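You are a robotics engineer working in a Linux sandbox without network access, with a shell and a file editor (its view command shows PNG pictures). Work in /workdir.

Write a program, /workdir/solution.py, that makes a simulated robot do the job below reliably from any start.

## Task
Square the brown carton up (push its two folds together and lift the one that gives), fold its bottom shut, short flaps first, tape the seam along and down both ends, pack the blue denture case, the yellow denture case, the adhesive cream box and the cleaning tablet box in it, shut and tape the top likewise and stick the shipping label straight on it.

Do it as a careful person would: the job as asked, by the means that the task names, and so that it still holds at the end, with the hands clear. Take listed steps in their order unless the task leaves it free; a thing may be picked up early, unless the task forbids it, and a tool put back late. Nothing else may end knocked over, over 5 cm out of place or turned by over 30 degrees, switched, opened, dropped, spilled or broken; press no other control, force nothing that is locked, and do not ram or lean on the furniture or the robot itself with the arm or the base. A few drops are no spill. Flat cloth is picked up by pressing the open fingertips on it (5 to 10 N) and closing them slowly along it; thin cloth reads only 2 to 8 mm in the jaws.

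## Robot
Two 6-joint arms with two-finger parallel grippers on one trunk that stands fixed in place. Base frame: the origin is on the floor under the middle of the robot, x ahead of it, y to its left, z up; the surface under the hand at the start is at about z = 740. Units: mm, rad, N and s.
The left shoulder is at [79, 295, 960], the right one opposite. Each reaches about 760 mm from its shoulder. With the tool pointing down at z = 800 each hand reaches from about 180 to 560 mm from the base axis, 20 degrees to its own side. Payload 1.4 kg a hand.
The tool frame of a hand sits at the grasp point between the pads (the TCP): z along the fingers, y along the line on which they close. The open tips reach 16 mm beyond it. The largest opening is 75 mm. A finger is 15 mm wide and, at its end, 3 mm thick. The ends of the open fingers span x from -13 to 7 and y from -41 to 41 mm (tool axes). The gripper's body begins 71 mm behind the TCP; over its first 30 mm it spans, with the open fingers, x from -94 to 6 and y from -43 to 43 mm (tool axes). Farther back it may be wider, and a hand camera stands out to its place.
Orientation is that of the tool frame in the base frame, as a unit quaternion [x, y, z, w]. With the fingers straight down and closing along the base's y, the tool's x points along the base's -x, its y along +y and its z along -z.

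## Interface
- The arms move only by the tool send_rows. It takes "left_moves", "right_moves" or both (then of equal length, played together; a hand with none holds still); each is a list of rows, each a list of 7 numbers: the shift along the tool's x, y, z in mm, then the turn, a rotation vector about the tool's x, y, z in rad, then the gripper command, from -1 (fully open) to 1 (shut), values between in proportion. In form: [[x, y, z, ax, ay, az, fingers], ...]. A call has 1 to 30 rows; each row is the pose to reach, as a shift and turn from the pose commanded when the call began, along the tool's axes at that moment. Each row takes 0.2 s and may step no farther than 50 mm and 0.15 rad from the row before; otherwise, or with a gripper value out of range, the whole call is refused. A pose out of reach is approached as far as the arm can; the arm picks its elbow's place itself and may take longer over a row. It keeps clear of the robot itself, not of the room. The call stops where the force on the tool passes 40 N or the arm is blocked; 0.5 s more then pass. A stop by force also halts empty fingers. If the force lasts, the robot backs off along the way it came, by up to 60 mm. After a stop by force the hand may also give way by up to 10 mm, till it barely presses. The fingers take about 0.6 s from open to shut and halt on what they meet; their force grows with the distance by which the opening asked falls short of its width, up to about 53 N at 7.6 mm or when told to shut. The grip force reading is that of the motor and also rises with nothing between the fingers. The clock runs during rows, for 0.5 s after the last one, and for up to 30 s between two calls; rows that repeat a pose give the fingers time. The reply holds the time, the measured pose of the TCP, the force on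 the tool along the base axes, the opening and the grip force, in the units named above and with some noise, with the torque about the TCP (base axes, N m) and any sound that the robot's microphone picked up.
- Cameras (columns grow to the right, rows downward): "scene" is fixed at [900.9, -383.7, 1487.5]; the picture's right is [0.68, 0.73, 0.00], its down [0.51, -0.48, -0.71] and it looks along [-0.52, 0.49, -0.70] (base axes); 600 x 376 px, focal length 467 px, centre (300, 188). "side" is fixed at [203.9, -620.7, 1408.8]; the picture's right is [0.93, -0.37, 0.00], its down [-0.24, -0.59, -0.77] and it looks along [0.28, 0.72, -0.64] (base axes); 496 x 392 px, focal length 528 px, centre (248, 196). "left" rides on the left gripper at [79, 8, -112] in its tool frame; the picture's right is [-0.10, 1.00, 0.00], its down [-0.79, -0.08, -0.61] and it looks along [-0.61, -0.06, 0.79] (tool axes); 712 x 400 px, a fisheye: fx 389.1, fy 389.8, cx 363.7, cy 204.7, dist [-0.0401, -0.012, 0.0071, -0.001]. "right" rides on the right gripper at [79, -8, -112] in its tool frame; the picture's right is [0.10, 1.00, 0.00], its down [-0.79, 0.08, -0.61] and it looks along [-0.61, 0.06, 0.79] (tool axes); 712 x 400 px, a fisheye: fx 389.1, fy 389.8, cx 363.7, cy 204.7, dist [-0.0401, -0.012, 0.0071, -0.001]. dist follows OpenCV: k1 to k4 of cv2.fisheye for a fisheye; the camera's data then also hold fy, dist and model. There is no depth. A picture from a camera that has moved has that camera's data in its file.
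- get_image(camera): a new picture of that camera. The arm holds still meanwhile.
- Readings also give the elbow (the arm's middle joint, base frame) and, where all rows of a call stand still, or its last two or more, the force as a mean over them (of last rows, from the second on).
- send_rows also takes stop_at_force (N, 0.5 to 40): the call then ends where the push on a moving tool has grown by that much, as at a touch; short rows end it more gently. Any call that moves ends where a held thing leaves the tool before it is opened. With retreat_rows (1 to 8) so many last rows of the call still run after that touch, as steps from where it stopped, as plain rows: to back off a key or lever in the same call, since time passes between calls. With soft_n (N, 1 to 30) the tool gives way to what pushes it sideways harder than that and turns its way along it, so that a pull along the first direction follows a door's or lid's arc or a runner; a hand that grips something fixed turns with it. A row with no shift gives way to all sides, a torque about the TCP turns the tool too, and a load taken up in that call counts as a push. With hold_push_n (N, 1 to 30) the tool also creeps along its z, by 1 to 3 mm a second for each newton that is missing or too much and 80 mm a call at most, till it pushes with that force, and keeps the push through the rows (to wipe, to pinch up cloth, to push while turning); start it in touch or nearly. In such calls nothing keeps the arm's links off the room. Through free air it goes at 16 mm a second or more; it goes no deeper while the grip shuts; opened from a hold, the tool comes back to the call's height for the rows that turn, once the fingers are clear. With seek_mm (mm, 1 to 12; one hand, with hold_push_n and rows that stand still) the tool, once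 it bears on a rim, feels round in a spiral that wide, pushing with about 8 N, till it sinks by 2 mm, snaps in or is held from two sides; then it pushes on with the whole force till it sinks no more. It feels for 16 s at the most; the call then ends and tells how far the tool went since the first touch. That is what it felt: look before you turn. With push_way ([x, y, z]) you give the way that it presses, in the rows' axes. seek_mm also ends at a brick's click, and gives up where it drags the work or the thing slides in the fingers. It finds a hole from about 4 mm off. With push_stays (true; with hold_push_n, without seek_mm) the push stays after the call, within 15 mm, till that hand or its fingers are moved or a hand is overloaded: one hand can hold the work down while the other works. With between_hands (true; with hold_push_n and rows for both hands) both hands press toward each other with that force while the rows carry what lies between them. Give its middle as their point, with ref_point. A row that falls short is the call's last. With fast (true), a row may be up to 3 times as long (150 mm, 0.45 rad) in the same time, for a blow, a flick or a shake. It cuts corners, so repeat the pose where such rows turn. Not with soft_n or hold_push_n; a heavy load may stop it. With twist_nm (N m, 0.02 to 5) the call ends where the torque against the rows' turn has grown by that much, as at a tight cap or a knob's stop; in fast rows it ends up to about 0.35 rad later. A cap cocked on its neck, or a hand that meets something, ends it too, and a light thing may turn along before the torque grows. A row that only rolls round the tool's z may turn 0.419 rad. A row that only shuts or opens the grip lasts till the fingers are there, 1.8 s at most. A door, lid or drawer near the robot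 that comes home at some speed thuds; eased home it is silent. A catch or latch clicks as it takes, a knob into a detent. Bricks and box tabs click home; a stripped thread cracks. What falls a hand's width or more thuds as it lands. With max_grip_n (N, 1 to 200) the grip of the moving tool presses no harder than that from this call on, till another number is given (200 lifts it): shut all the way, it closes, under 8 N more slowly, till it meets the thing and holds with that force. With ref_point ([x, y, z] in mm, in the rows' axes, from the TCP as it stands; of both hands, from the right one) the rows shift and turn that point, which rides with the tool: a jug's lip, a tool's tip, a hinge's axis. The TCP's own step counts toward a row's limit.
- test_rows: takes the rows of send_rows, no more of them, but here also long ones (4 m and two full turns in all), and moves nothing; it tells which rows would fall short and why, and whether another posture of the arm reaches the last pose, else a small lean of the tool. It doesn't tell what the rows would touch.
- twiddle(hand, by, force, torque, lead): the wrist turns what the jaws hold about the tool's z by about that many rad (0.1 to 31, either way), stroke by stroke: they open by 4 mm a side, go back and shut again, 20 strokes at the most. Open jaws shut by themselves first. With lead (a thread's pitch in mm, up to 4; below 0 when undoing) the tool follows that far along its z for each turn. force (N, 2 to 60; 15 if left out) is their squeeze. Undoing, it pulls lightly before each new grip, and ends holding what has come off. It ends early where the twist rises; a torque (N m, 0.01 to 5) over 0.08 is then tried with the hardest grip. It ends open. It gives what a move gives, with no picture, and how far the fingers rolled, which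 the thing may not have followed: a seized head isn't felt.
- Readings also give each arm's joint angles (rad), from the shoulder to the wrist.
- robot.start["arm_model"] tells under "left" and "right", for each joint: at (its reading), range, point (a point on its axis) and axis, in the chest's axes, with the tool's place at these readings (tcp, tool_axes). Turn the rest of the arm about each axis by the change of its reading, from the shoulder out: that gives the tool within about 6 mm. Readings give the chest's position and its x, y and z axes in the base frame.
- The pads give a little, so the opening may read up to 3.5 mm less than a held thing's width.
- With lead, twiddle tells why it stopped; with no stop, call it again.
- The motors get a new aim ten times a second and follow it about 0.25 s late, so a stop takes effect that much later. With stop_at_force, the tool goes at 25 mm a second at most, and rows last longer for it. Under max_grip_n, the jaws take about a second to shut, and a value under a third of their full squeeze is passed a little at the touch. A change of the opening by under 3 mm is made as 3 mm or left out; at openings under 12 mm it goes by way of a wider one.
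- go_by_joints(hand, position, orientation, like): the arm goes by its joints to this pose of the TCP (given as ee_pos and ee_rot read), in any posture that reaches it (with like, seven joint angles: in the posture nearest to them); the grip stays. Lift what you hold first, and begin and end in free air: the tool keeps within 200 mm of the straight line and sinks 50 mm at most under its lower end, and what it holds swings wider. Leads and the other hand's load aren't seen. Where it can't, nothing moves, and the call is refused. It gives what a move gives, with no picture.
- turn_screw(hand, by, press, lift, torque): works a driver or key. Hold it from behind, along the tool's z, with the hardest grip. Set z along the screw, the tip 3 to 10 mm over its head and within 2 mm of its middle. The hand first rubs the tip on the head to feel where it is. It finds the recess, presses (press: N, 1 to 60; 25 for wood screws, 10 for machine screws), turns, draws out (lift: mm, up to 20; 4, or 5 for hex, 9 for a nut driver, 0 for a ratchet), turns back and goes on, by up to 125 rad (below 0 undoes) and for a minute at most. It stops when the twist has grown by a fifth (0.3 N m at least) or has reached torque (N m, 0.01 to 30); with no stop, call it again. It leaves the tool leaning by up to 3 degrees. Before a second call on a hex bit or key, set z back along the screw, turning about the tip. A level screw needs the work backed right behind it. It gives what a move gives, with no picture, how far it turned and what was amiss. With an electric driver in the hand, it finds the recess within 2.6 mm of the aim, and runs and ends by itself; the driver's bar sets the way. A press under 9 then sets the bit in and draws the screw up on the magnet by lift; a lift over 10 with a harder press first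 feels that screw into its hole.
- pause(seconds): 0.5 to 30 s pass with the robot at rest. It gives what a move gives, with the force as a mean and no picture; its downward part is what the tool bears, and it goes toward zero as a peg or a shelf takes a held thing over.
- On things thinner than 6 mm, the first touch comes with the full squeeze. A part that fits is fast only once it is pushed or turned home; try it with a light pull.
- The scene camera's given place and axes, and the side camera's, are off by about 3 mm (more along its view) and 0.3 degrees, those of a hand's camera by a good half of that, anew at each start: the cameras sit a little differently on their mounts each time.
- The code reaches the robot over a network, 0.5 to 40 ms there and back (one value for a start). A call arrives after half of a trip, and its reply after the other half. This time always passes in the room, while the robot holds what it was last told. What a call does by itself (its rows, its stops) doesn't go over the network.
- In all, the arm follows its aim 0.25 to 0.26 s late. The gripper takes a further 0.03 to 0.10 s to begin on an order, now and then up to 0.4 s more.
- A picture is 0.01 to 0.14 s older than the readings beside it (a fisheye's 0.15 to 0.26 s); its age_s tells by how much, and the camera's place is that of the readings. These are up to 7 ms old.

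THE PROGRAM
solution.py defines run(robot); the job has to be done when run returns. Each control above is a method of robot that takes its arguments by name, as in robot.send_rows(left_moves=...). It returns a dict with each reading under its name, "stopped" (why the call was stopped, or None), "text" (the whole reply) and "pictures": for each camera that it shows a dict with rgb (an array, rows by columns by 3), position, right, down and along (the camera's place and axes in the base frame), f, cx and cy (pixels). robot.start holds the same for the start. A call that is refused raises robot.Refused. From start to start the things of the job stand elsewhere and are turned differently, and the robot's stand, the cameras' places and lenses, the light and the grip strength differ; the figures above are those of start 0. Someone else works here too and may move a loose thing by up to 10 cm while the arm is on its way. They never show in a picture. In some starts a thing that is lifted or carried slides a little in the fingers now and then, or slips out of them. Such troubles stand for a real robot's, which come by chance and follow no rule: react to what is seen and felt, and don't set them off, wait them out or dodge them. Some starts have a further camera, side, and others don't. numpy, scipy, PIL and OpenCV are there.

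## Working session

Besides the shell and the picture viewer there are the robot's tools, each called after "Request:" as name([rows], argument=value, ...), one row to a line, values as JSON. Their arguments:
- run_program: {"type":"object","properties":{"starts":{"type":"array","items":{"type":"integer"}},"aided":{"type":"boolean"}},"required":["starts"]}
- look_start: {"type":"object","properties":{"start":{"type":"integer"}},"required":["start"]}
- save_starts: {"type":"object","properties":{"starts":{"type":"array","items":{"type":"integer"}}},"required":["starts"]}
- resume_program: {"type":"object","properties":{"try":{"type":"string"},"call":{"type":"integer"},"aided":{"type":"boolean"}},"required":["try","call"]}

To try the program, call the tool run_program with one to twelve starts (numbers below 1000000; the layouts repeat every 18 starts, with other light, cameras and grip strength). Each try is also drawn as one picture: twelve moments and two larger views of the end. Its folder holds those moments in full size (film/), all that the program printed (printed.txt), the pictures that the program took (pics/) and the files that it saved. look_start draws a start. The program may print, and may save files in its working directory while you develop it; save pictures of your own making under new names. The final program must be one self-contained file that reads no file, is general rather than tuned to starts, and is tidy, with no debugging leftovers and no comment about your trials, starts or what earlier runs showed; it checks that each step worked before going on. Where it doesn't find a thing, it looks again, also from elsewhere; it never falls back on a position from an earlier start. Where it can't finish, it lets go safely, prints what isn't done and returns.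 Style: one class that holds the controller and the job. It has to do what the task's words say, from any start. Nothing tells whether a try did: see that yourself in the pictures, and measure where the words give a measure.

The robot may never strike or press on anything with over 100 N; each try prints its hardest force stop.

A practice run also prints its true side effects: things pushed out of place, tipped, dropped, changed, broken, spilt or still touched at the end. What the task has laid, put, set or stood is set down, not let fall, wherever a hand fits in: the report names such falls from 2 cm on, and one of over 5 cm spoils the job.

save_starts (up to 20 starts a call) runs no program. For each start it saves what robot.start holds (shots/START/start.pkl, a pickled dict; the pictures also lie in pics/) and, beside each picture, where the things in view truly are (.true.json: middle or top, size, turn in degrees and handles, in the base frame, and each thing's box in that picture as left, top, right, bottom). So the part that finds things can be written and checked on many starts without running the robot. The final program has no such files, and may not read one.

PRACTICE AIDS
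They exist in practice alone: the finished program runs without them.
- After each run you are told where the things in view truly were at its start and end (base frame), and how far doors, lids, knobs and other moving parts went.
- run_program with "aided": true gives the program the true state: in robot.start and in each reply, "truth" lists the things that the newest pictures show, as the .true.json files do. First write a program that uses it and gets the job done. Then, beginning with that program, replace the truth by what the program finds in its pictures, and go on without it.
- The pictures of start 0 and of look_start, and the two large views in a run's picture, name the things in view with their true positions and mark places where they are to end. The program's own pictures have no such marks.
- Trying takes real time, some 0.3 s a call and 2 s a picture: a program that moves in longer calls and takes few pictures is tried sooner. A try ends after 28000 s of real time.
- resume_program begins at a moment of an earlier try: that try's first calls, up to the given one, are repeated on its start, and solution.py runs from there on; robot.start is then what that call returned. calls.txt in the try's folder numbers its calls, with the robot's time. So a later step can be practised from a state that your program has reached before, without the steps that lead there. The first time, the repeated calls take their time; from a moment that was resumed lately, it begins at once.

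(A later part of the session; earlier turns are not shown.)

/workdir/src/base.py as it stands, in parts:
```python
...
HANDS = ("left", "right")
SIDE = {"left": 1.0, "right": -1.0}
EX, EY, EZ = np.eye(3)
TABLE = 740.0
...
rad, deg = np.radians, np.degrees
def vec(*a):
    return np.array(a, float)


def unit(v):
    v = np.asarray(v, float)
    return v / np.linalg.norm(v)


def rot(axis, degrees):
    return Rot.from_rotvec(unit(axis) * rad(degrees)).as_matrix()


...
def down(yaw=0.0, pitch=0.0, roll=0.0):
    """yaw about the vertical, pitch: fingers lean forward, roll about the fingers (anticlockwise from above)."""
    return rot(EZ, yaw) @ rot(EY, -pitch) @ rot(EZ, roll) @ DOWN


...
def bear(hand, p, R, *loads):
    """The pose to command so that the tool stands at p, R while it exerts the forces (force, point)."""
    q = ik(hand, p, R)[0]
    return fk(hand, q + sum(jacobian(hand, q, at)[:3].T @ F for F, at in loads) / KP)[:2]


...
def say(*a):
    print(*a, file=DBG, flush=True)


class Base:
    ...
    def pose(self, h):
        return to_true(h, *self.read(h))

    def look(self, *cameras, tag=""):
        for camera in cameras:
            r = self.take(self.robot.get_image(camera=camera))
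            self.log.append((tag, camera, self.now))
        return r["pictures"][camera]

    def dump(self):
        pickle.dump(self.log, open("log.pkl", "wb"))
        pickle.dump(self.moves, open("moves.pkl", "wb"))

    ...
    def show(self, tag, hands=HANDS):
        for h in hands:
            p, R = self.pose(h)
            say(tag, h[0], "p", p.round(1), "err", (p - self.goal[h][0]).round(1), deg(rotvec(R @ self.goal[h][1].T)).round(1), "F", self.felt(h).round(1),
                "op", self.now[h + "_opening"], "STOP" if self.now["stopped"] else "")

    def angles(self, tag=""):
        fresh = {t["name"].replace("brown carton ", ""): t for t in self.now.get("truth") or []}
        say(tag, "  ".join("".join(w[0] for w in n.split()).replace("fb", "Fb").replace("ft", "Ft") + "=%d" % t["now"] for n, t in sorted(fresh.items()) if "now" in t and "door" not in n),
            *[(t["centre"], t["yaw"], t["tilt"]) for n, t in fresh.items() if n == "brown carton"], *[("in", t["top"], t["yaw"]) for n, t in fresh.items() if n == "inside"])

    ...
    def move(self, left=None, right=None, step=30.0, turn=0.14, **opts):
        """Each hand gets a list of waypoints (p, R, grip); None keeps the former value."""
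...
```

```bash
cd /workdir; ls; ls src runs; cat runs/017_start5/dbg.txt
```

```text
__pycache__
b.sh
cal.pkl
dbg.txt
e1.py
e10.py
e11.py
e2.py
e3.py
e4.py
e5.py
e6.py
e7.py
e8.py
e9.py
kin.py
lay.py
mont.py
pics
runs
shots
solution.py
src
start0
t_cal.py
t_cal2.py
t_cam.py
t_grip.py
t_gun.py
t_ik.py
t_kp.py
t_reach.py
t_rect.py
v
runs:
002_start5
003_start5
003_start8
004_start5
005_start5
006_start5
007_start15
008_start5
009_start5
010_start5
011_start5
012_start5
013_start5
014_start5
015_start5
016_start5
017_start5

src:
base.py
gun.py
sq.py
12 bbf=0  bw=178  Ftf=0  lbf=0  ltf=0  lw=2  rbf=0  rtf=0  rw=2 ('in', [347.0, 181.0, 820.0], -86.0)
16 bbf=0  bw=178  Ftf=0  lbf=0  ltf=0  lw=2  rbf=0  rtf=0  rw=2 ('in', [346.0, 181.0, 820.0], -87.0)
20 bbf=0  bw=178  Ftf=0  lbf=0  ltf=0  lw=2  rbf=0  rtf=0  rw=2 ('in', [346.0, 181.0, 820.0], -87.0)
23 bbf=0  bw=178  Ftf=0  lbf=0  ltf=0  lw=2  rbf=0  rtf=0  rw=2 ('in', [346.0, 181.0, 820.0], -87.0)
26 bbf=0  bw=178  Ftf=0  lbf=0  ltf=0  lw=2  rbf=0  rtf=0  rw=2 ('in', [346.0, 181.0, 820.0], -87.0)
29 bbf=0  bw=168  Ftf=0  lbf=0  ltf=0  lw=11  rbf=0  rtf=0  rw=11 ('in', [345.0, 177.0, 814.0], -88.0)
15 l p [379.9 287.1 753.1] err [ 20.5  59.9 -21.7] [16.1 -4.5  1.8] F [  1.4 -18.5  -1.4] op 0.0 
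15 r p [392.1 -58.5 789.9] err [  5.9 -68.4 -53.1] [-15.1   3.1  -8.3] F [-1.  17.1  1.2] op 0.0 
 bbf=0  bw=167  Ftf=0  lbf=0  ltf=0  lw=12  rbf=0  rtf=0  rw=12 ('in', [345.0, 177.0, 814.0], -88.0)
20 l p [380.8 289.6 753.2] err [12.6 34.4 -7.3] [ 8.6 -2.5  1.2] F [  1.1 -10.7  -2.6] op 0.0 
20 r p [395.7 -59.3 799.4] err [  0.9 -42.2 -32.5] [-8.5  1.8 -4.3] F [-1.2  8.5  1.7] op 0.0 
 bbf=0  bw=165  Ftf=0  lbf=0  ltf=0  lw=14  rbf=0  rtf=0  rw=14 ('in', [347.0, 177.0, 814.0], -87.0)
30 l p [381.3 290.9 752.4] err [ 8.1 17.  -0.6] [ 4.  -1.6  0.7] F [ 0.6 -5.5 -2.6] op 0.0 
30 r p [393.8 -57.2 816.5] err [ -3.7 -29.9 -24.3] [-6.3  1.9 -2.1] F [-0.6  5.5  1.9] op 0.0 
 bbf=0  bw=165  Ftf=0  lbf=0  ltf=0  lw=14  rbf=0  rtf=0  rw=14 ('in', [346.0, 182.0, 819.0], -87.0)
45 l p [381.4 292.4 752.7] err [ 6.2 10.7  2.4] [ 2.2 -1.1  0.8] F [ 0.7 -3.9 -3.4] op 0.0 
45 r p [393.3 -50.2 839.1] err [ -3.5 -36.7 -25.9] [-7.3  2.4 -2.7] F [-0.1  7.1  0.7] op 0.0 
 bbf=0  bw=165  Ftf=0  lbf=0  ltf=0  lw=14  rbf=0  rtf=0  rw=14 ('in', [345.0, 188.0, 825.0], -87.0)
60 l p [381.6 295.1 752.4] err [5.6 9.5 3.3] [ 1.4 -0.9  1. ] F [ 0.8 -3.6 -4.2] op 0.0 
60 r p [399.1 -11.9 869.1] err [  4.  -23.2 -15.7] [-5.5  0.3 -2.6] F [-1.4  4.5  1.5] op 0.0 
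 bbf=0  bw=130  Ftf=0  lbf=0  ltf=0  lw=49  rbf=0  rtf=0  rw=49 ('in', [349.0, 178.0, 814.0], -86.0)
shift l p [390.9 214.  755.6] err [ 2.9 13.6 -1.3] [ 3.  -0.4  0.7] F [ 0.9 -5.2 -2.8] op 0.0 
shift r p [406.8 -95.1 873.7] err [ 4.5 -7.3 -5.5] [-2.  -0.3 -1.6] F [-1.5  0.8  2.1] op 0.0 
 bbf=0  bw=135  Fbf=0  Ftf=0  lbf=0  ltf=0  lw=44  rbf=0  rtf=0  rw=44 ('in', [356.0, 106.0, 819.0], -86.0)
75 l p [391.  214.  755.7] err [ 3.  13.6 -1.2] [ 3.  -0.4  0.7] F [ 0.9 -5.2 -2.9] op 0.0 
75 r p [398.7 -59.3 888.5] err [-0.7 -9.5 -7. ] [-1.9  0.3 -0.9] F [-0.4  1.6  0.6] op 0.0 
 bbf=0  bw=114  Fbf=0  Ftf=0  lbf=0  ltf=0  lw=65  rbf=0  rtf=0  rw=65 ('in', [354.0, 102.0, 814.0], -87.0)
90 l p [391.  214.  755.7] err [ 3.  13.6 -1.2] [ 3.  -0.4  0.7] F [ 0.9 -5.2 -2.9] op 0.0 
90 r p [398.3 -20.4 901.6] err [ 1.4 -6.9  1.1] [-1.  -0.7 -0.5] F [ 0.1  2.7 -1.8] op 0.0 
 bbf=0  bw=97  Fbf=0  Ftf=0  lbf=0  ltf=0  lw=82  rbf=0  rtf=0  rw=82 ('in', [355.0, 101.0, 815.0], -86.0)
75 r p [402.9 -65.9 887.9] err [ 2.3 -1.8 -5.3] [-1.1  0.4 -1. ] F [-1.1 -0.9  2.6] op 0.0 
 bbf=0  bw=114  Ftf=0  lbf=0  ltf=0  lw=65  rbf=0  rtf=0  rw=65 ([396.0, 101.0, 743.0], -86.0, 0) ('in', [354.0, 98.0, 814.0], -86.0)
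60 r p [403.  -97.1 874.7] err [ 0.1  0.8 -4.5] [-0.6  0.8 -0.4] F [-0.6 -1.4  2.5] op 0.0 
 bbf=0  btf=0  bw=146  lbf=0  ltf=0  lw=34  rbf=0  rtf=0  rw=34 ([394.0, 98.0, 742.0], -87.0, 0) ('in', [352.0, 96.0, 814.0], -87.0)
45 r p [ 407.  -125.9  861.8] err [2.  0.9 4.8] [-0.  -0.4 -0.4] F [ 0.4  1.  -1.5] op 0.0 
 bw=146  Fbf=0  Ftf=0  lbf=0  ltf=0  lw=34  rbf=0  rtf=0  rw=34 ([394.0, 98.0, 742.0], -87.0, 0) ('in', [352.0, 96.0, 814.0], -87.0)
30 r p [ 409.3 -148.2  833.6] err [2.8 0.8 5.6] [-0.2 -0.6 -0.3] F [ 0.6  1.4 -1.9] op 0.0 
 bw=146  Fbf=0  Ftf=0  lbf=0  ltf=0  lw=34  rbf=0  rtf=0  rw=34 ([394.0, 98.0, 742.0], -87.0, 0) ('in', [352.0, 96.0, 814.0], -87.0)
20 r p [ 409.9 -158.8  810.7] err [2.6 0.5 4.9] [-0.1 -0.6 -0.3] F [ 0.5  1.2 -1.8] op 0.0 
 bw=146  Fbf=0  Ftf=0  lbf=0  ltf=0  lw=34  rbf=0  rtf=0  rw=34 ([394.0, 98.0, 742.0], -87.0, 0) ('in', [352.0, 96.0, 814.0], -87.0)
```

```bash
cd /workdir; cat src/base.py; cat src/sq.py; cat e8.py; cat src/gun.py; cat b.sh; cat mont.py; cat lay.py
```

```text
import json, pickle
import cv2
import numpy as np
from scipy.spatial.transform import Rotation as Rot

np.set_printoptions(precision=2, suppress=True, linewidth=200)
HANDS = ("left", "right")
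SIDE = {"left": 1.0, "right": -1.0}
EX, EY, EZ = np.eye(3)
TABLE = 740.0
Q_MIN = np.array([-2.583, -1.536, 0.035, -1.536, 0.035, -2.059])
Q_MAX = np.array([3.019, 2.059, 3.054, 1.536, 3.107, 2.059])
rad, deg = np.radians, np.degrees


def vec(*a):
    return np.array(a, float)


def unit(v):
    v = np.asarray(v, float)
    return v / np.linalg.norm(v)


def rot(axis, degrees):
    return Rot.from_rotvec(unit(axis) * rad(degrees)).as_matrix()


def rotvec(R):
    return Rot.from_matrix(R).as_rotvec()


def frame(z, y):
    z = unit(z)
    y = unit(np.asarray(y, float) - z * np.dot(y, z))
    return np.column_stack([np.cross(y, z), y, z])


DOWN = frame(-EZ, EY)


def down(yaw=0.0, pitch=0.0, roll=0.0):
    """yaw about the vertical, pitch: fingers lean forward, roll about the fingers (anticlockwise from above)."""
    return rot(EZ, yaw) @ rot(EY, -pitch) @ rot(EZ, roll) @ DOWN


def fk(hand, q):
    s = SIDE[hand]
    B = rot(EZ, -s * deg(q[0]))
    pts = [vec(60, 300 * s, 960) + B @ vec(20, 0, 0)]
    A = B @ rot(EY, deg(q[1]))
    pts.append(pts[-1] + A @ vec(0, 0, 264))
    A = A @ rot(EY, deg(q[2]))
    pts.append(pts[-1] + A @ vec(-60, 0, 245))
    A = A @ rot(EY, deg(q[3]))
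    pts.append(pts[-1] + A @ vec(0, 0, 74))
    R = A @ rot(EX, -s * (deg(q[4]) - 90)) @ rot(EZ, -s * deg(q[5]))
    return pts[-1] + R @ vec(44, 0, 166.3), R, pts


def ik(hand, p, R):
    """Joint angles and the margin (rad) to the nearest joint limit; negative when out of reach."""
    s = SIDE[hand]
    w = p - R @ vec(44, 0, 166.3) - vec(60, 300 * s, 960)
    a = np.arctan2(w[1], w[0])
    M = rot(EZ, -deg(a)) @ R
    phi = np.arctan2(M[0, 2], M[2, 2])
    if phi < -0.5:
        phi += 2 * np.pi
    b = np.arcsin(np.clip(-M[1, 2], -1, 1))
    N = (rot(EY, deg(phi)) @ rot(EX, deg(b))).T @ M
    r = np.hypot(w[0], w[1]) - 20 - 74 * np.sin(phi)
    h = w[2] - 74 * np.cos(phi)
    fore = np.hypot(245, 60)
    d = np.hypot(r, h)
    c = (d * d - 264 ** 2 - fore ** 2) / (2 * 264 * fore)
    e = np.arccos(np.clip(c, -1, 1))
    q2 = np.arctan2(r, h) - np.arctan2(fore * np.sin(e), 264 + fore * np.cos(e))
    q3 = e + np.arctan2(60, 245)
    q = vec(-s * a, q2, q3, phi - q2 - q3, np.pi / 2 - s * b, -s * np.arctan2(N[1, 0], N[0, 0]))
    margin = min(np.min(q - Q_MIN), np.min(Q_MAX - q), (264 + fore - d) / 100)
    return q, margin


KP = np.array([80, 80, 80, 10, 10, 10.0])
RUB = np.array([0.8, 1.0, 1.0, 0.15, 0.12, 0.08])


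def jacobian(hand, q, at=None):
    """Motion (m, rad) of a point that rides with the tool, for each joint."""
    p, R, _ = fk(hand, q)
    r = np.zeros(3) if at is None else R.T @ (at - p)
    J = np.zeros((6, 6))
    for i in range(6):
        p1, R1, _ = fk(hand, q + np.eye(6)[i] * 1e-5)
        J[:3, i], J[3:, i] = (p1 + R1 @ r - p - R @ r) * 100, rotvec(R1 @ R.T) * 1e5
    return J


def bear(hand, p, R, *loads):
    """The pose to command so that the tool stands at p, R while it exerts the forces (force, point)."""
    q = ik(hand, p, R)[0]
    return fk(hand, q + sum(jacobian(hand, q, at)[:3].T @ F for F, at in loads) / KP)[:2]


def project(pic, pts):
    pts = np.asarray(pts, float)
    d = pts - pic["position"]
    x, y, z = d @ pic["right"], d @ pic["down"], d @ pic["along"]
    if pic.get("model") == "fisheye":
        r = np.hypot(x, y) + 1e-9
        t = np.arctan2(r, z)
        k = pic["dist"]
        g = t * (1 + k[0] * t ** 2 + k[1] * t ** 4 + k[2] * t ** 6 + k[3] * t ** 8) / r
    else:
        g = 1 / np.maximum(z, 1e-6)
    return np.stack([pic["cx"] + pic["f"] * x * g, pic["cy"] + pic.get("fy", pic["f"]) * y * g], -1)


def rays(pic, px):
    px = np.asarray(px, float)
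    x, y = (px[..., 0] - pic["cx"]) / pic["f"], (px[..., 1] - pic["cy"]) / pic.get("fy", pic["f"])
    z = np.ones_like(x)
    if pic.get("model") == "fisheye":
        r = np.hypot(x, y) + 1e-9
        t, k = r.copy(), pic["dist"]
        for _ in range(8):
            t = r / (1 + k[0] * t ** 2 + k[1] * t ** 4 + k[2] * t ** 6 + k[3] * t ** 8)
        x, y, z = x / r * np.sin(t), y / r * np.sin(t), np.cos(t)
    d = x[..., None] * pic["right"] + y[..., None] * pic["down"] + z[..., None] * pic["along"]
    return d / np.linalg.norm(d, axis=-1, keepdims=True)


def on_plane(pic, px, z):
    d = rays(pic, px)
    return pic["position"] + d * ((z - pic["position"][2]) / d[..., 2])[..., None]


def error(hand, p, R):
    """Shift and turn from the pose that the motors read to the true one."""
    s = SIDE[hand]
    w = p - R @ vec(44, 0, 166.3) - vec(60, 300 * s, 960)
    B = rot(EZ, deg(np.arctan2(w[1], w[0])))
    return B @ vec(0, 8 * s, -3), B @ rot(EY, 3.0) @ B.T


def to_true(hand, p, R):
    d, D = error(hand, p, R)
    return p + d, D @ R


def to_read(hand, p, R):
    a, A = p, R
    for _ in range(3):
        d, D = error(hand, a, A)
        a, A = p - d, D.T @ R
    return a, A


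DBG = open("dbg.txt", "w")


def say(*a):
    print(*a, file=DBG, flush=True)


class Base:
    def __init__(self, robot):
        self.robot = robot
        self.truth = {}
        self.log = []
        self.moves = []
        self.now = {}
        self.take(robot.start)
        self.cmd = {h: self.read(h) for h in HANDS}
        self.goal = {h: self.pose(h) for h in HANDS}
        self.grip = {h: 1 - 2 * min(self.now[h + "_opening"], 75) / 75 for h in HANDS}

    def take(self, reply):
        self.now = {**self.now, **reply}
        for t in reply.get("truth") or []:
            self.truth[t["name"].replace("brown carton ", "")] = t
        return reply

    def read(self, h):
        return vec(*self.now[h + "_ee_pos"]), Rot.from_quat(self.now[h + "_ee_rot"]).as_matrix()

    def pose(self, h):
        return to_true(h, *self.read(h))

    def look(self, *cameras, tag=""):
        for camera in cameras:
            r = self.take(self.robot.get_image(camera=camera))
            self.log.append((tag, camera, self.now))
        return r["pictures"][camera]

    def dump(self):
        pickle.dump(self.log, open("log.pkl", "wb"))
        pickle.dump(self.moves, open("moves.pkl", "wb"))

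    def felt(self, h, at=None, *loads):
        q = ik(h, *self.read(h))[0]
        tau = KP * (ik(h, *self.cmd[h])[0] - q) - sum(jacobian(h, q, a)[:3].T @ F for F, a in loads)
        return np.linalg.lstsq(jacobian(h, q, at)[:3].T / RUB[:, None], tau / RUB, rcond=None)[0]

    def show(self, tag, hands=HANDS):
        for h in hands:
            p, R = self.pose(h)
            say(tag, h[0], "p", p.round(1), "err", (p - self.goal[h][0]).round(1), deg(rotvec(R @ self.goal[h][1].T)).round(1), "F", self.felt(h).round(1),
                "op", self.now[h + "_opening"], "STOP" if self.now["stopped"] else "")

    def angles(self, tag=""):
        fresh = {t["name"].replace("brown carton ", ""): t for t in self.now.get("truth") or []}
        say(tag, "  ".join("".join(w[0] for w in n.split()).replace("fb", "Fb").replace("ft", "Ft") + "=%d" % t["now"] for n, t in sorted(fresh.items()) if "now" in t and "door" not in n),
            *[(t["centre"], t["yaw"], t["tilt"]) for n, t in fresh.items() if n == "brown carton"], *[("in", t["top"], t["yaw"]) for n, t in fresh.items() if n == "inside"])

    def swing(self, h, p, R, g=None, **kw):
        """Goes to a pose along a straight line in joint space."""
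        q0, q1 = ik(h, *self.goal[h])[0], ik(h, p, R)[0]
        n = int(np.max(np.abs(q1 - q0)) / 0.08) + 1
        return self.move(**{h: [(*fk(h, q0 + (q1 - q0) * k / n)[:2], g) for k in range(1, n + 1)]}, **kw)

    def settle(self, h, rounds=2):
        p, R = self.goal[h]
        for _ in range(rounds):
            a, A = self.pose(h)
            self.move(**{h: (self.goal[h][0] + 0.9 * (p - a), R @ A.T @ self.goal[h][1])})

    def move(self, left=None, right=None, step=30.0, turn=0.14, **opts):
        """Each hand gets a list of waypoints (p, R, grip); None keeps the former value."""
        ways = {h: ([w] if isinstance(w, tuple) else w) for h, w in (("left", left), ("right", right)) if w is not None}
        last = {h: (*self.goal[h], self.grip[h]) for h in ways}
        rows = {h: [] for h in ways}
        for i in range(max(len(w) for w in ways.values())):
            goal, n = {}, 1
            for h, w in ways.items():
                g = tuple(w[min(i, len(w) - 1)]) + (None, None)
                goal[h] = tuple(b if a is None else a for a, b in zip(g[:3], last[h]))
                n = max(n, np.linalg.norm(goal[h][0] - last[h][0]) / step, np.linalg.norm(rotvec(last[h][1].T @ goal[h][1])) / turn)
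            n = int(np.ceil(n - 1e-6))
            for h in ways:
                (p0, R0, _), (p1, R1, g) = last[h], goal[h]
                w = rotvec(R0.T @ R1)
                rows[h] += [(p0 + (p1 - p0) * k / n, R0 @ Rot.from_rotvec(w * k / n).as_matrix(), g) for k in range(1, n + 1)]
                last[h] = goal[h]
        total = len(next(iter(rows.values())))
        size = int(np.ceil(total / np.ceil(total / 30)))
        for h in rows:
            m = min(ik(h, *to_read(h, p, R))[1] for p, R, g in rows[h])
            if m < 0:
                say("OUT OF REACH", h, m, deg(ik(h, *to_read(h, *rows[h][-1][:2]))[0]))
        for i in range(0, total, size):
            args = {}
            for h in rows:
                p0, R0 = self.cmd[h]
                args[h + "_moves"] = [[*map(float, R0.T @ (a - p0)), *map(float, rotvec(R0.T @ A)), float(g)] for p, R, g in rows[h][i:i + size] for a, A in [to_read(h, p, R)]]
            before = dict(self.cmd)
            self.take(self.robot.send_rows(**args, **opts))
            for h in rows:
                p, R, self.grip[h] = rows[h][i:i + size][-1]
                self.goal[h], self.cmd[h] = (p, R), to_read(h, p, R)
            self.moves.append((before, dict(self.cmd), args, opts, {k: v for k, v in self.now.items() if k not in ("pictures", "arm_model")}))
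            extra = [l for l in self.now["text"].split("\n") if not l.startswith(("time", "left_", "right_", "chest", "left joints", "right joints", "stops so far"))]
            if extra:
                say("TEXT", *extra)
            if self.now["stopped"] or "out of reach" in self.now["text"]:
                say("STOPPED", self.now["stopped"])
                for h in rows:
                    self.cmd[h], self.goal[h] = self.read(h), self.pose(h)
                return False
        return True


def truepic(r, cam):
    pic = dict(r["pictures"][cam])
    if cam in HANDS:
        pr, Rr = vec(*r[cam + "_ee_pos"]), Rot.from_quat(r[cam + "_ee_rot"]).as_matrix()
        d, D = error(cam, pr, Rr)
        pic["position"] = pr + d + D @ (pic["position"] - pr)
        for k in ("right", "down", "along"):
            pic[k] = D @ pic[k]
    return pic

TIP = vec(0, 0, 16)


def flatframe(T):
    f = T["front bottom flap"]
    v = vec(*f["axis"]); v[2] = 0; v = unit(v); u = np.cross(v, EZ)
    c = vec(*f["pivot"]) + 48 * u - 70 * v; c[2] = TABLE
    return c, u, v


def gcmd(opening):
    return 2 * (75 - opening) / 75 - 1


def at(h, t, R, F=(0, 0, 0), off=TIP):
    return bear(h, t - R @ off, R, (vec(*F), t))


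def square(b, top=146):
    tip = lambda h, off=TIP: b.pose(h)[0] + b.pose(h)[1] @ off
    c, u, v = flatframe(b.truth)
    yaw = deg(np.arctan2(u[1], u[0]))
    R = {"left": rot(u, -30) @ down(yaw, 10), "right": rot(u, 30) @ down(yaw, 20)}
    P = {h: c + v * 190 * SIDE[h] for h in HANDS}
    b.move(**{h: at(h, P[h] + EZ * 60, R[h]) + (1,) for h in HANDS})
    b.move(**{h: at(h, P[h] + EZ * 15, R[h]) for h in HANDS}, step=15)
    b.move(**{h: at(h, P[h], R[h], (0, 0, -4)) for h in HANDS}, step=5)
    z0 = {h: tip(h)[2] for h in HANDS}
    Z = {"left": z0["left"] + 1.5, "right": z0["right"] + 6}
    off = {h: 0.0 for h in HANDS}
    for y in (187, 184, 181, 178, 174, 170, 166, 162):
        b.move(**{h: at(h, (c + v * y * SIDE[h]) * vec(1, 1, 0) + EZ * (Z[h] + off[h]), R[h]) for h in HANDS}, step=5)
        for h in HANDS:
            off[h] += 0.7 * (Z[h] - tip(h)[2])
    T = {h: tip(h) for h in HANDS}
    L = lambda y, z, fy=0, fz=0: at("left", T["left"] + v * y + EZ * z, R["left"], v * fy + EZ * fz)
    Rt = lambda y, z, fy=0, fz=0: at("right", T["right"] + v * y + EZ * z, R["right"], v * fy + EZ * fz)
    b.move(left=L(0, 0, -7, -0.6), right=Rt(0, 0, 8, -1), step=8)
    b.move(right=Rt(0, 30, 8), step=8)
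    for f in (12, 16, 20, 23, 26, 29, 32, 35):
        b.move(left=L(0, 0, -f * 0.9, -2), right=Rt(0, 30, f, -0.08 * f), step=10); b.angles(f)
        if b.truth["left wall"]["now"] > 5:
            break
    arc = lambda a, s=0, fy=0, fz=0: Rt(140 - 140 * np.cos(rad(a)) - s, 140 * np.sin(rad(a)) - 5, fy, fz)
    for a, f in ((15, 18), (20, 10), (30, 5), (45, 3), (60, 2)):
        b.move(left=L(0, 0, -f, -3), right=arc(a, 0, f), step=12); b.show(a); b.angles()
    return L, Rt, arc, c, u, v, yaw

def run(robot):
    b = Base(robot)
    L, Rt, arc, c, u, v, yaw = square(b)
    b.move(left=L(0, 4), right=arc(60)); 
    b.move(left=L(-90, 4), right=arc(60, 90), step=10); b.show("shift"); b.angles()
    for a in (75, 90):
        b.move(right=arc(a, 90, 1), step=10); b.show(a); b.angles()
    b.look("side", "scene")
    for a in (75, 60, 45, 30, 20):
        b.move(right=arc(a, 100), step=10); b.show(a, ["right"]); b.angles()
    b.look("side")
    b.dump()

GAM, GA = 20, -55
def gun_tool(P, psi, al):
    d = rot(EZ, psi) @ EX; a = -(d * np.cos(rad(al)) + EZ * np.sin(rad(al))); b = -d * np.sin(rad(al)) + EZ * np.cos(rad(al)); c = np.cross(a, b)
    R = frame(-c * np.cos(rad(GAM)) + a * np.sin(rad(GAM)), b)
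    return P + a * (GA - 142) + b * (-15 + 47) - c * 9, R


def pick_gun(b):
    g = b.truth["red tape gun"]
    G = rot(EZ, g["yaw"]); c = vec(*g["centre"])
    R = down(g["yaw"], GAM); p = c + G @ vec(GA, -15, -9)
    b.move(left=(p - R[:, 2] * 90, R, -0.3))
    b.move(left=(p - R[:, 2] * 35,), step=15); b.settle("left", 1); b.show("above", ["left"]); b.look("left")
    b.move(left=(p,), step=10); b.show("at", ["left"])
    b.move(left=[(None, None, 1)] * 4); b.show("shut", ["left"])
    b.move(left=(p + EZ * 100,), step=10); b.show("up", ["left"]); b.look("left"); say(b.truth["red tape gun"])
#!/bin/bash
cd /workdir; cat src/base.py "$@" > solution.py; python3 -m py_compile solution.py
import sys,cv2,numpy as np
# usage: mont.py out cols scale files...
out,cols,sc=sys.argv[1],int(sys.argv[2]),float(sys.argv[3])
ims=[]
for f in sys.argv[4:]:
    im=cv2.imread(f); im=cv2.resize(im,None,fx=sc,fy=sc,interpolation=cv2.INTER_CUBIC if sc>1 else cv2.INTER_AREA)
    cv2.putText(im,f.split('/')[-1][:-4],(5,16),0,0.5,(0,255,255),1); ims.append(im)
h=max(i.shape[0] for i in ims); w=max(i.shape[1] for i in ims)
ims=[cv2.copyMakeBorder(i,0,h-i.shape[0],0,w-i.shape[1],0) for i in ims]
while len(ims)%cols: ims.append(np.zeros_like(ims[0]))
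cv2.imwrite(out,np.vstack([np.hstack(ims[i:i+cols]) for i in range(0,len(ims),cols)]))
import json,glob,pickle,numpy as np
def things(s):
    T={}
    for f in glob.glob(f'/workdir/shots/{s}/pics/*.true.json'):
        for t in json.load(open(f))['things']: T[t['name']]=t
    return T
if __name__=='__main__':
  for s in range(18):
    T=things(s); st=pickle.load(open(f'shots/{s}/start.pkl','rb'))
    f=lambda n:(f"{T[n]['centre'][0]:4.0f},{T[n]['centre'][1]:4.0f},{T[n]['yaw']:4.0f}" if n in T else '     --       ')
    lw=T['brown carton left wall']; a=np.array(lw['axis']); yaw=np.degrees(np.arctan2(-a[1],-a[0]))
    p=np.array(lw['pivot']); d=np.array([a[1],-a[0],0]); c=p-25*d
    print(f"{s:2d} carton {c[0]:4.0f},{c[1]:4.0f},{yaw:4.0f} gun {f('red tape gun')} lab {f('shipping label')} blue {f('blue denture case')} yel {f('yellow denture case')} crm {f('adhesive cream box')} tab {f('cleaning tablet box')}", 'side' in st['pictures'], st['pictures']['scene']['position'].round(), st['left_ee_pos'], st['right_ee_pos'])
```

View /workdir/start0/pics/000_scene.png

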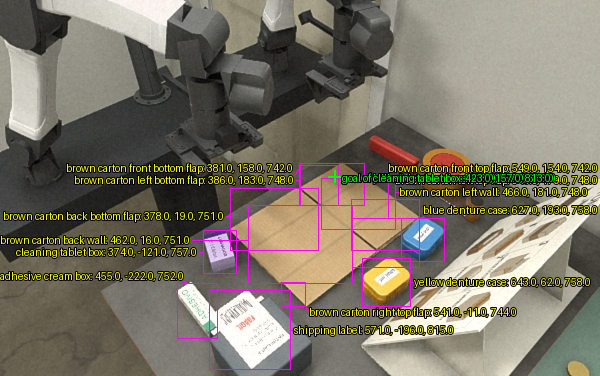

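```bash
cd /workdir; ls runs/017_start5 runs/017_start5/*/; cat runs/017_start5/calls.txt | tail -50; python3 -c "
import json,glob
T={}
for f in glob.glob('shots/5/pics/*.true.json'):
    d=json.load(open(f))
    print(f, {k:v for k,v in d.items() if k!='things'})
    for t in d['things']: T[t['name']]=t
for n,t in T.items(): print(t)
"
```

```text
runs/017_start5:
calls.txt
dbg.txt
film
film.png
log.pkl
moves.pkl
pics
printed.txt
solution.py

runs/017_start5/film/:
00_0s.png
01_7s.png
02_12s.png
03_12s.png
04_17s.png
05_23s.png
06_28s.png
07_34s.png
08_34s.png
09_34s.png
10_39s.png
11_41s.png

runs/017_start5/pics/:
000_left.json
000_left.png
000_right.json
000_right.png
000_scene.json
000_scene.png
000_side.json
000_side.png
035_side.json
035_side.png
036_scene.json
036_scene.png
043_side.json
043_side.png
1 3.5 s send_rows
2 4.7 s send_rows
3 6.6 s send_rows
4 8.3 s send_rows
5 9.1 s send_rows
6 9.8 s send_rows
7 10.5 s send_rows
8 11.2 s send_rows
9 12.0 s send_rows
10 12.7 s send_rows
11 13.4 s send_rows
12 14.7 s send_rows
13 16.2 s send_rows
14 17.2 s send_rows
15 18.1 s send_rows
16 19.0 s send_rows
17 19.9 s send_rows
18 20.8 s send_rows
19 21.8 s send_rows
20 23.1 s send_rows
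21 24.2 s send_rows
22 25.1 s send_rows
23 26.3 s send_rows
24 27.6 s send_rows
25 28.3 s send_rows
26 30.8 s send_rows
27 32.4 s send_rows
28 33.7 s send_rows
29 33.7 s get_image
30 33.7 s get_image
31 35.4 s send_rows
32 36.9 s send_rows
33 38.2 s send_rows
34 39.5 s send_rows
35 40.6 s send_rows
36 40.6 s get_image
shots/5/pics/000_side.true.json {'time_s': 0.0}
shots/5/pics/000_scene.true.json {'time_s': 0.0}
shots/5/pics/000_right.true.json {'time_s': 0.0}
shots/5/pics/000_left.true.json {'time_s': 0.0}
{'name': 'blue denture case', 'centre': [568.0, 219.0, 758.0], 'size': [78.0, 58.0, 36.0], 'yaw': -82.0, 'tilt': 0, 'foot_top_z': [740.0, 776.0], 'box': [341, 236, 417, 300]}
{'name': 'brown carton inside', 'top': [348.0, 178.0, 813.0], 'size': [178.0, 128.0], 'yaw': -86.0}
{'name': 'yellow denture case', 'centre': [569.0, 84.0, 758.0], 'size': [78.0, 58.0, 36.0], 'yaw': 11.0, 'tilt': 0, 'foot_top_z': [740.0, 776.0], 'box': [275, 244, 297, 307]}
{'name': 'adhesive cream box', 'centre': [366.0, -171.0, 752.0], 'size': [105.0, 30.0, 24.0], 'yaw': 144.0, 'tilt': 0, 'foot_top_z': [740.0, 764.0], 'box': [27, 100, 61, 192]}
{'name': 'cleaning tablet box', 'centre': [573.0, -31.0, 757.0], 'size': [70.0, 45.0, 34.0], 'yaw': -102.0, 'tilt': 0, 'foot_top_z': [740.0, 774.0], 'box': [148, 253, 187, 293]}
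{'name': 'shipping label', 'centre': [530.0, -160.0, 815.0], 'size': [76.0, 114.0, 0.0], 'yaw': -86.0, 'tilt': 0, 'foot_top_z': [814.0, 816.0], 'box': [40, 245, 119, 321]}
{'name': 'brown carton left bottom flap', 'centre': [308.0, 200.0, 748.0], 'handles': [[283.0, 176.0, 749.0]], 'moves': 'turns', 'axis': [0.07, -1.0, 0.03], 'pivot': [344.0, 203.0, 748.0], 'now': 0.0, 'shut_open': [90.0, 0.0], 'box': [240, -23, 422, 85]}
{'name': 'brown carton left wall', 'centre': [388.0, 206.0, 748.0], 'moves': 'turns', 'axis': [-1.0, -0.07, 0.0], 'pivot': [393.0, 136.0, 749.0], 'now': 2.0, 'shut_open': [90.0, 0.0], 'box': [261, 55, 434, 171]}
{'name': 'brown carton front bottom flap', 'centre': [306.0, 175.0, 742.0], 'handles': [[277.0, 203.0, 742.0]], 'moves': 'turns', 'axis': [-0.07, 1.0, 0.0], 'pivot': [342.0, 177.0, 742.0], 'now': 0.0, 'shut_open': [90.0, 0.0], 'box': [192, -28, 415, 84]}
{'name': 'brown carton left top flap', 'centre': [468.0, 211.0, 748.0], 'handles': [[495.0, 213.0, 748.0]], 'moves': 'turns', 'axis': [-0.07, 1.0, -0.03], 'pivot': [432.0, 209.0, 748.0], 'now': 0.0, 'shut_open': [90.0, 0.0], 'box': [290, 148, 434, 229]}
{'name': 'brown carton front top flap', 'centre': [474.0, 187.0, 742.0], 'handles': [[501.0, 189.0, 742.0]], 'moves': 'turns', 'axis': [0.07, -1.0, 0.0], 'pivot': [438.0, 184.0, 742.0], 'now': 0.0, 'shut_open': [90.0, 0.0], 'box': [287, 170, 427, 227]}
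{'name': 'brown carton back bottom flap', 'centre': [316.0, 35.0, 751.0], 'handles': [[291.0, 3.0, 751.0]], 'moves': 'turns', 'axis': [0.07, -1.0, 0.0], 'pivot': [352.0, 38.0, 751.0], 'now': 0.0, 'shut_open': [90.0, 0.0], 'box': [73, 0, 267, 129]}
{'name': 'brown carton back wall', 'centre': [400.0, 41.0, 751.0], 'moves': 'turns', 'axis': [-1.0, -0.07, 0.0], 'pivot': [407.0, -54.0, 749.0], 'now': 178.0, 'shut_open': [90.0, 0.0], 'box': [98, 76, 293, 202]}
{'name': 'red tape gun', 'centre': [418.0, 395.0, 769.0], 'size': [307.0, 125.0, 58.0], 'yaw': 9.0, 'tilt': 0, 'foot_top_z': [740.0, 798.0], 'handles': [[329.0, 364.0, 769.0]], 'box': [488, -23, 616, 239]}
{'name': 'brown carton right bottom flap', 'centre': [322.0, 10.0, 744.0], 'handles': [[293.0, 31.0, 743.0]], 'moves': 'turns', 'axis': [-0.07, 1.0, -0.03], 'pivot': [358.0, 13.0, 744.0], 'now': -0.0, 'shut_open': [90.0, 0.0]}
{'name': 'brown carton right wall', 'centre': [402.0, 16.0, 744.0], 'moves': 'turns', 'axis': [-1.0, -0.07, 0.0], 'pivot': [397.0, 86.0, 743.0], 'now': 2.0, 'shut_open': [90.0, 0.0]}
```

```bash
cd /workdir; cat > src/sq.py <<'EOF'

TIP = vec(0, 0, 16)


def flatframe(T):
    f = T["front bottom flap"]
    v = vec(*f["axis"]); v[2] = 0; v = unit(v); u = np.cross(v, EZ)
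    c = vec(*f["pivot"]) + 48 * u - 70 * v; c[2] = TABLE
    return c, u, v


def gcmd(opening):
    return 2 * (75 - opening) / 75 - 1


def at(h, t, R, F=(0, 0, 0), off=TIP):
    return bear(h, t - R @ off, R, (vec(*F), t))


def square(b, top=148, zl=0.0, zr=8.5, shift=90):
    OFF = {"left": TIP, "right": vec(0, -13, 16)}
    tip = lambda h: b.pose(h)[0] + b.pose(h)[1] @ OFF[h]
    A = lambda h, t, F=(0, 0, 0): at(h, t, R[h], F, OFF[h])
    c, u, v = flatframe(b.truth)
    yaw = deg(np.arctan2(u[1], u[0]))
    R = {"left": rot(u, -30) @ down(yaw, 10), "right": rot(u, 20) @ down(yaw, 20)}
    P = {h: c + v * 190 * SIDE[h] for h in HANDS}
    b.move(left=A("left", P["left"] + EZ * 60) + (1,), right=A("right", P["right"] + EZ * 60) + (gcmd(26),))
    b.move(**{h: A(h, P[h] + EZ * 15) for h in HANDS}, step=15)
    b.move(**{h: A(h, P[h], (0, 0, -4)) for h in HANDS}, step=5)
    z0 = {h: tip(h)[2] for h in HANDS}
    Z = {"left": z0["left"] + zl, "right": z0["right"] + zr}
    off = {h: 0.0 for h in HANDS}
    for y in (187, 184, 181, 178, 174, 170, 166, 162):
        b.move(**{h: A(h, (c + v * y * SIDE[h]) * vec(1, 1, 0) + EZ * (Z[h] + off[h])) for h in HANDS}, step=5)
        for h in HANDS:
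            off[h] += 0.7 * (Z[h] - tip(h)[2])
    T = {h: tip(h) for h in HANDS}
    say("tips", T, z0)
    L = lambda y, z, fy=0, fz=0: A("left", T["left"] + v * y + EZ * z, v * fy + EZ * fz)
    Rt = lambda y, z, fy=0, fz=0: A("right", T["right"] + v * y + EZ * z, v * fy + EZ * fz)
    b.move(left=L(0, 0, -7, -0.6), right=Rt(0, 0, 8, -1), step=8)
    b.move(right=Rt(0, 30, 8), step=8)
    for f in (12, 16, 20, 23, 26, 29, 32, 35):
        b.move(left=L(0, 0, -f * 0.9, -2), right=Rt(0, 30, f, -0.08 * f), step=10); b.angles(f)
        if b.truth["left wall"]["now"] > 5:
            break
    arc = lambda a, s=0, fy=0, fz=0, dz=0: Rt(140 - 140 * np.cos(rad(a)) - s, 140 * np.sin(rad(a)) - 10 + dz, fy, fz)
    for a, f in ((15, 18), (20, 10), (30, 5), (45, 3), (60, 2)):
        b.move(left=L(0, 0, -f, -3), right=arc(a, 0, f), step=12); b.angles(a)
    b.move(left=L(0, 4), right=arc(60))
    b.move(left=L(-shift, 4), right=arc(60, shift), step=10); b.show("shift"); b.angles()
    for a in (75, 90, 100):
        b.move(right=arc(a, shift, 1), step=10); b.show(a, ["right"]); b.angles()
    b.move(right=arc(100, shift, 1, -5, -3), step=5); b.show("press", ["right"]); b.angles()
    b.move(left=L(-shift + 20, 50), step=15)
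    b.move(left=L(-shift + 60, 200))
    for a in (110, 120, 130, 140, top):
        b.move(right=arc(a, shift, 2, -3, 3), step=10); b.show(a, ["right"]); b.angles()
    b.look("side")
    for a in (135, 120, 105, 90):
        b.move(right=arc(a, shift, 0, 0, 10), step=10); b.angles(a)
    b.move(right=arc(85, shift, 0, 0, 60), step=10); b.angles("free")
EOF
cat > e8.py <<'EOF'

def run(robot):
    b = Base(robot)
    square(b)
    b.look("side", "scene"); b.angles()
    b.dump()
EOF
./b.sh src/sq.py e8.py
```

```text
(no output)
```

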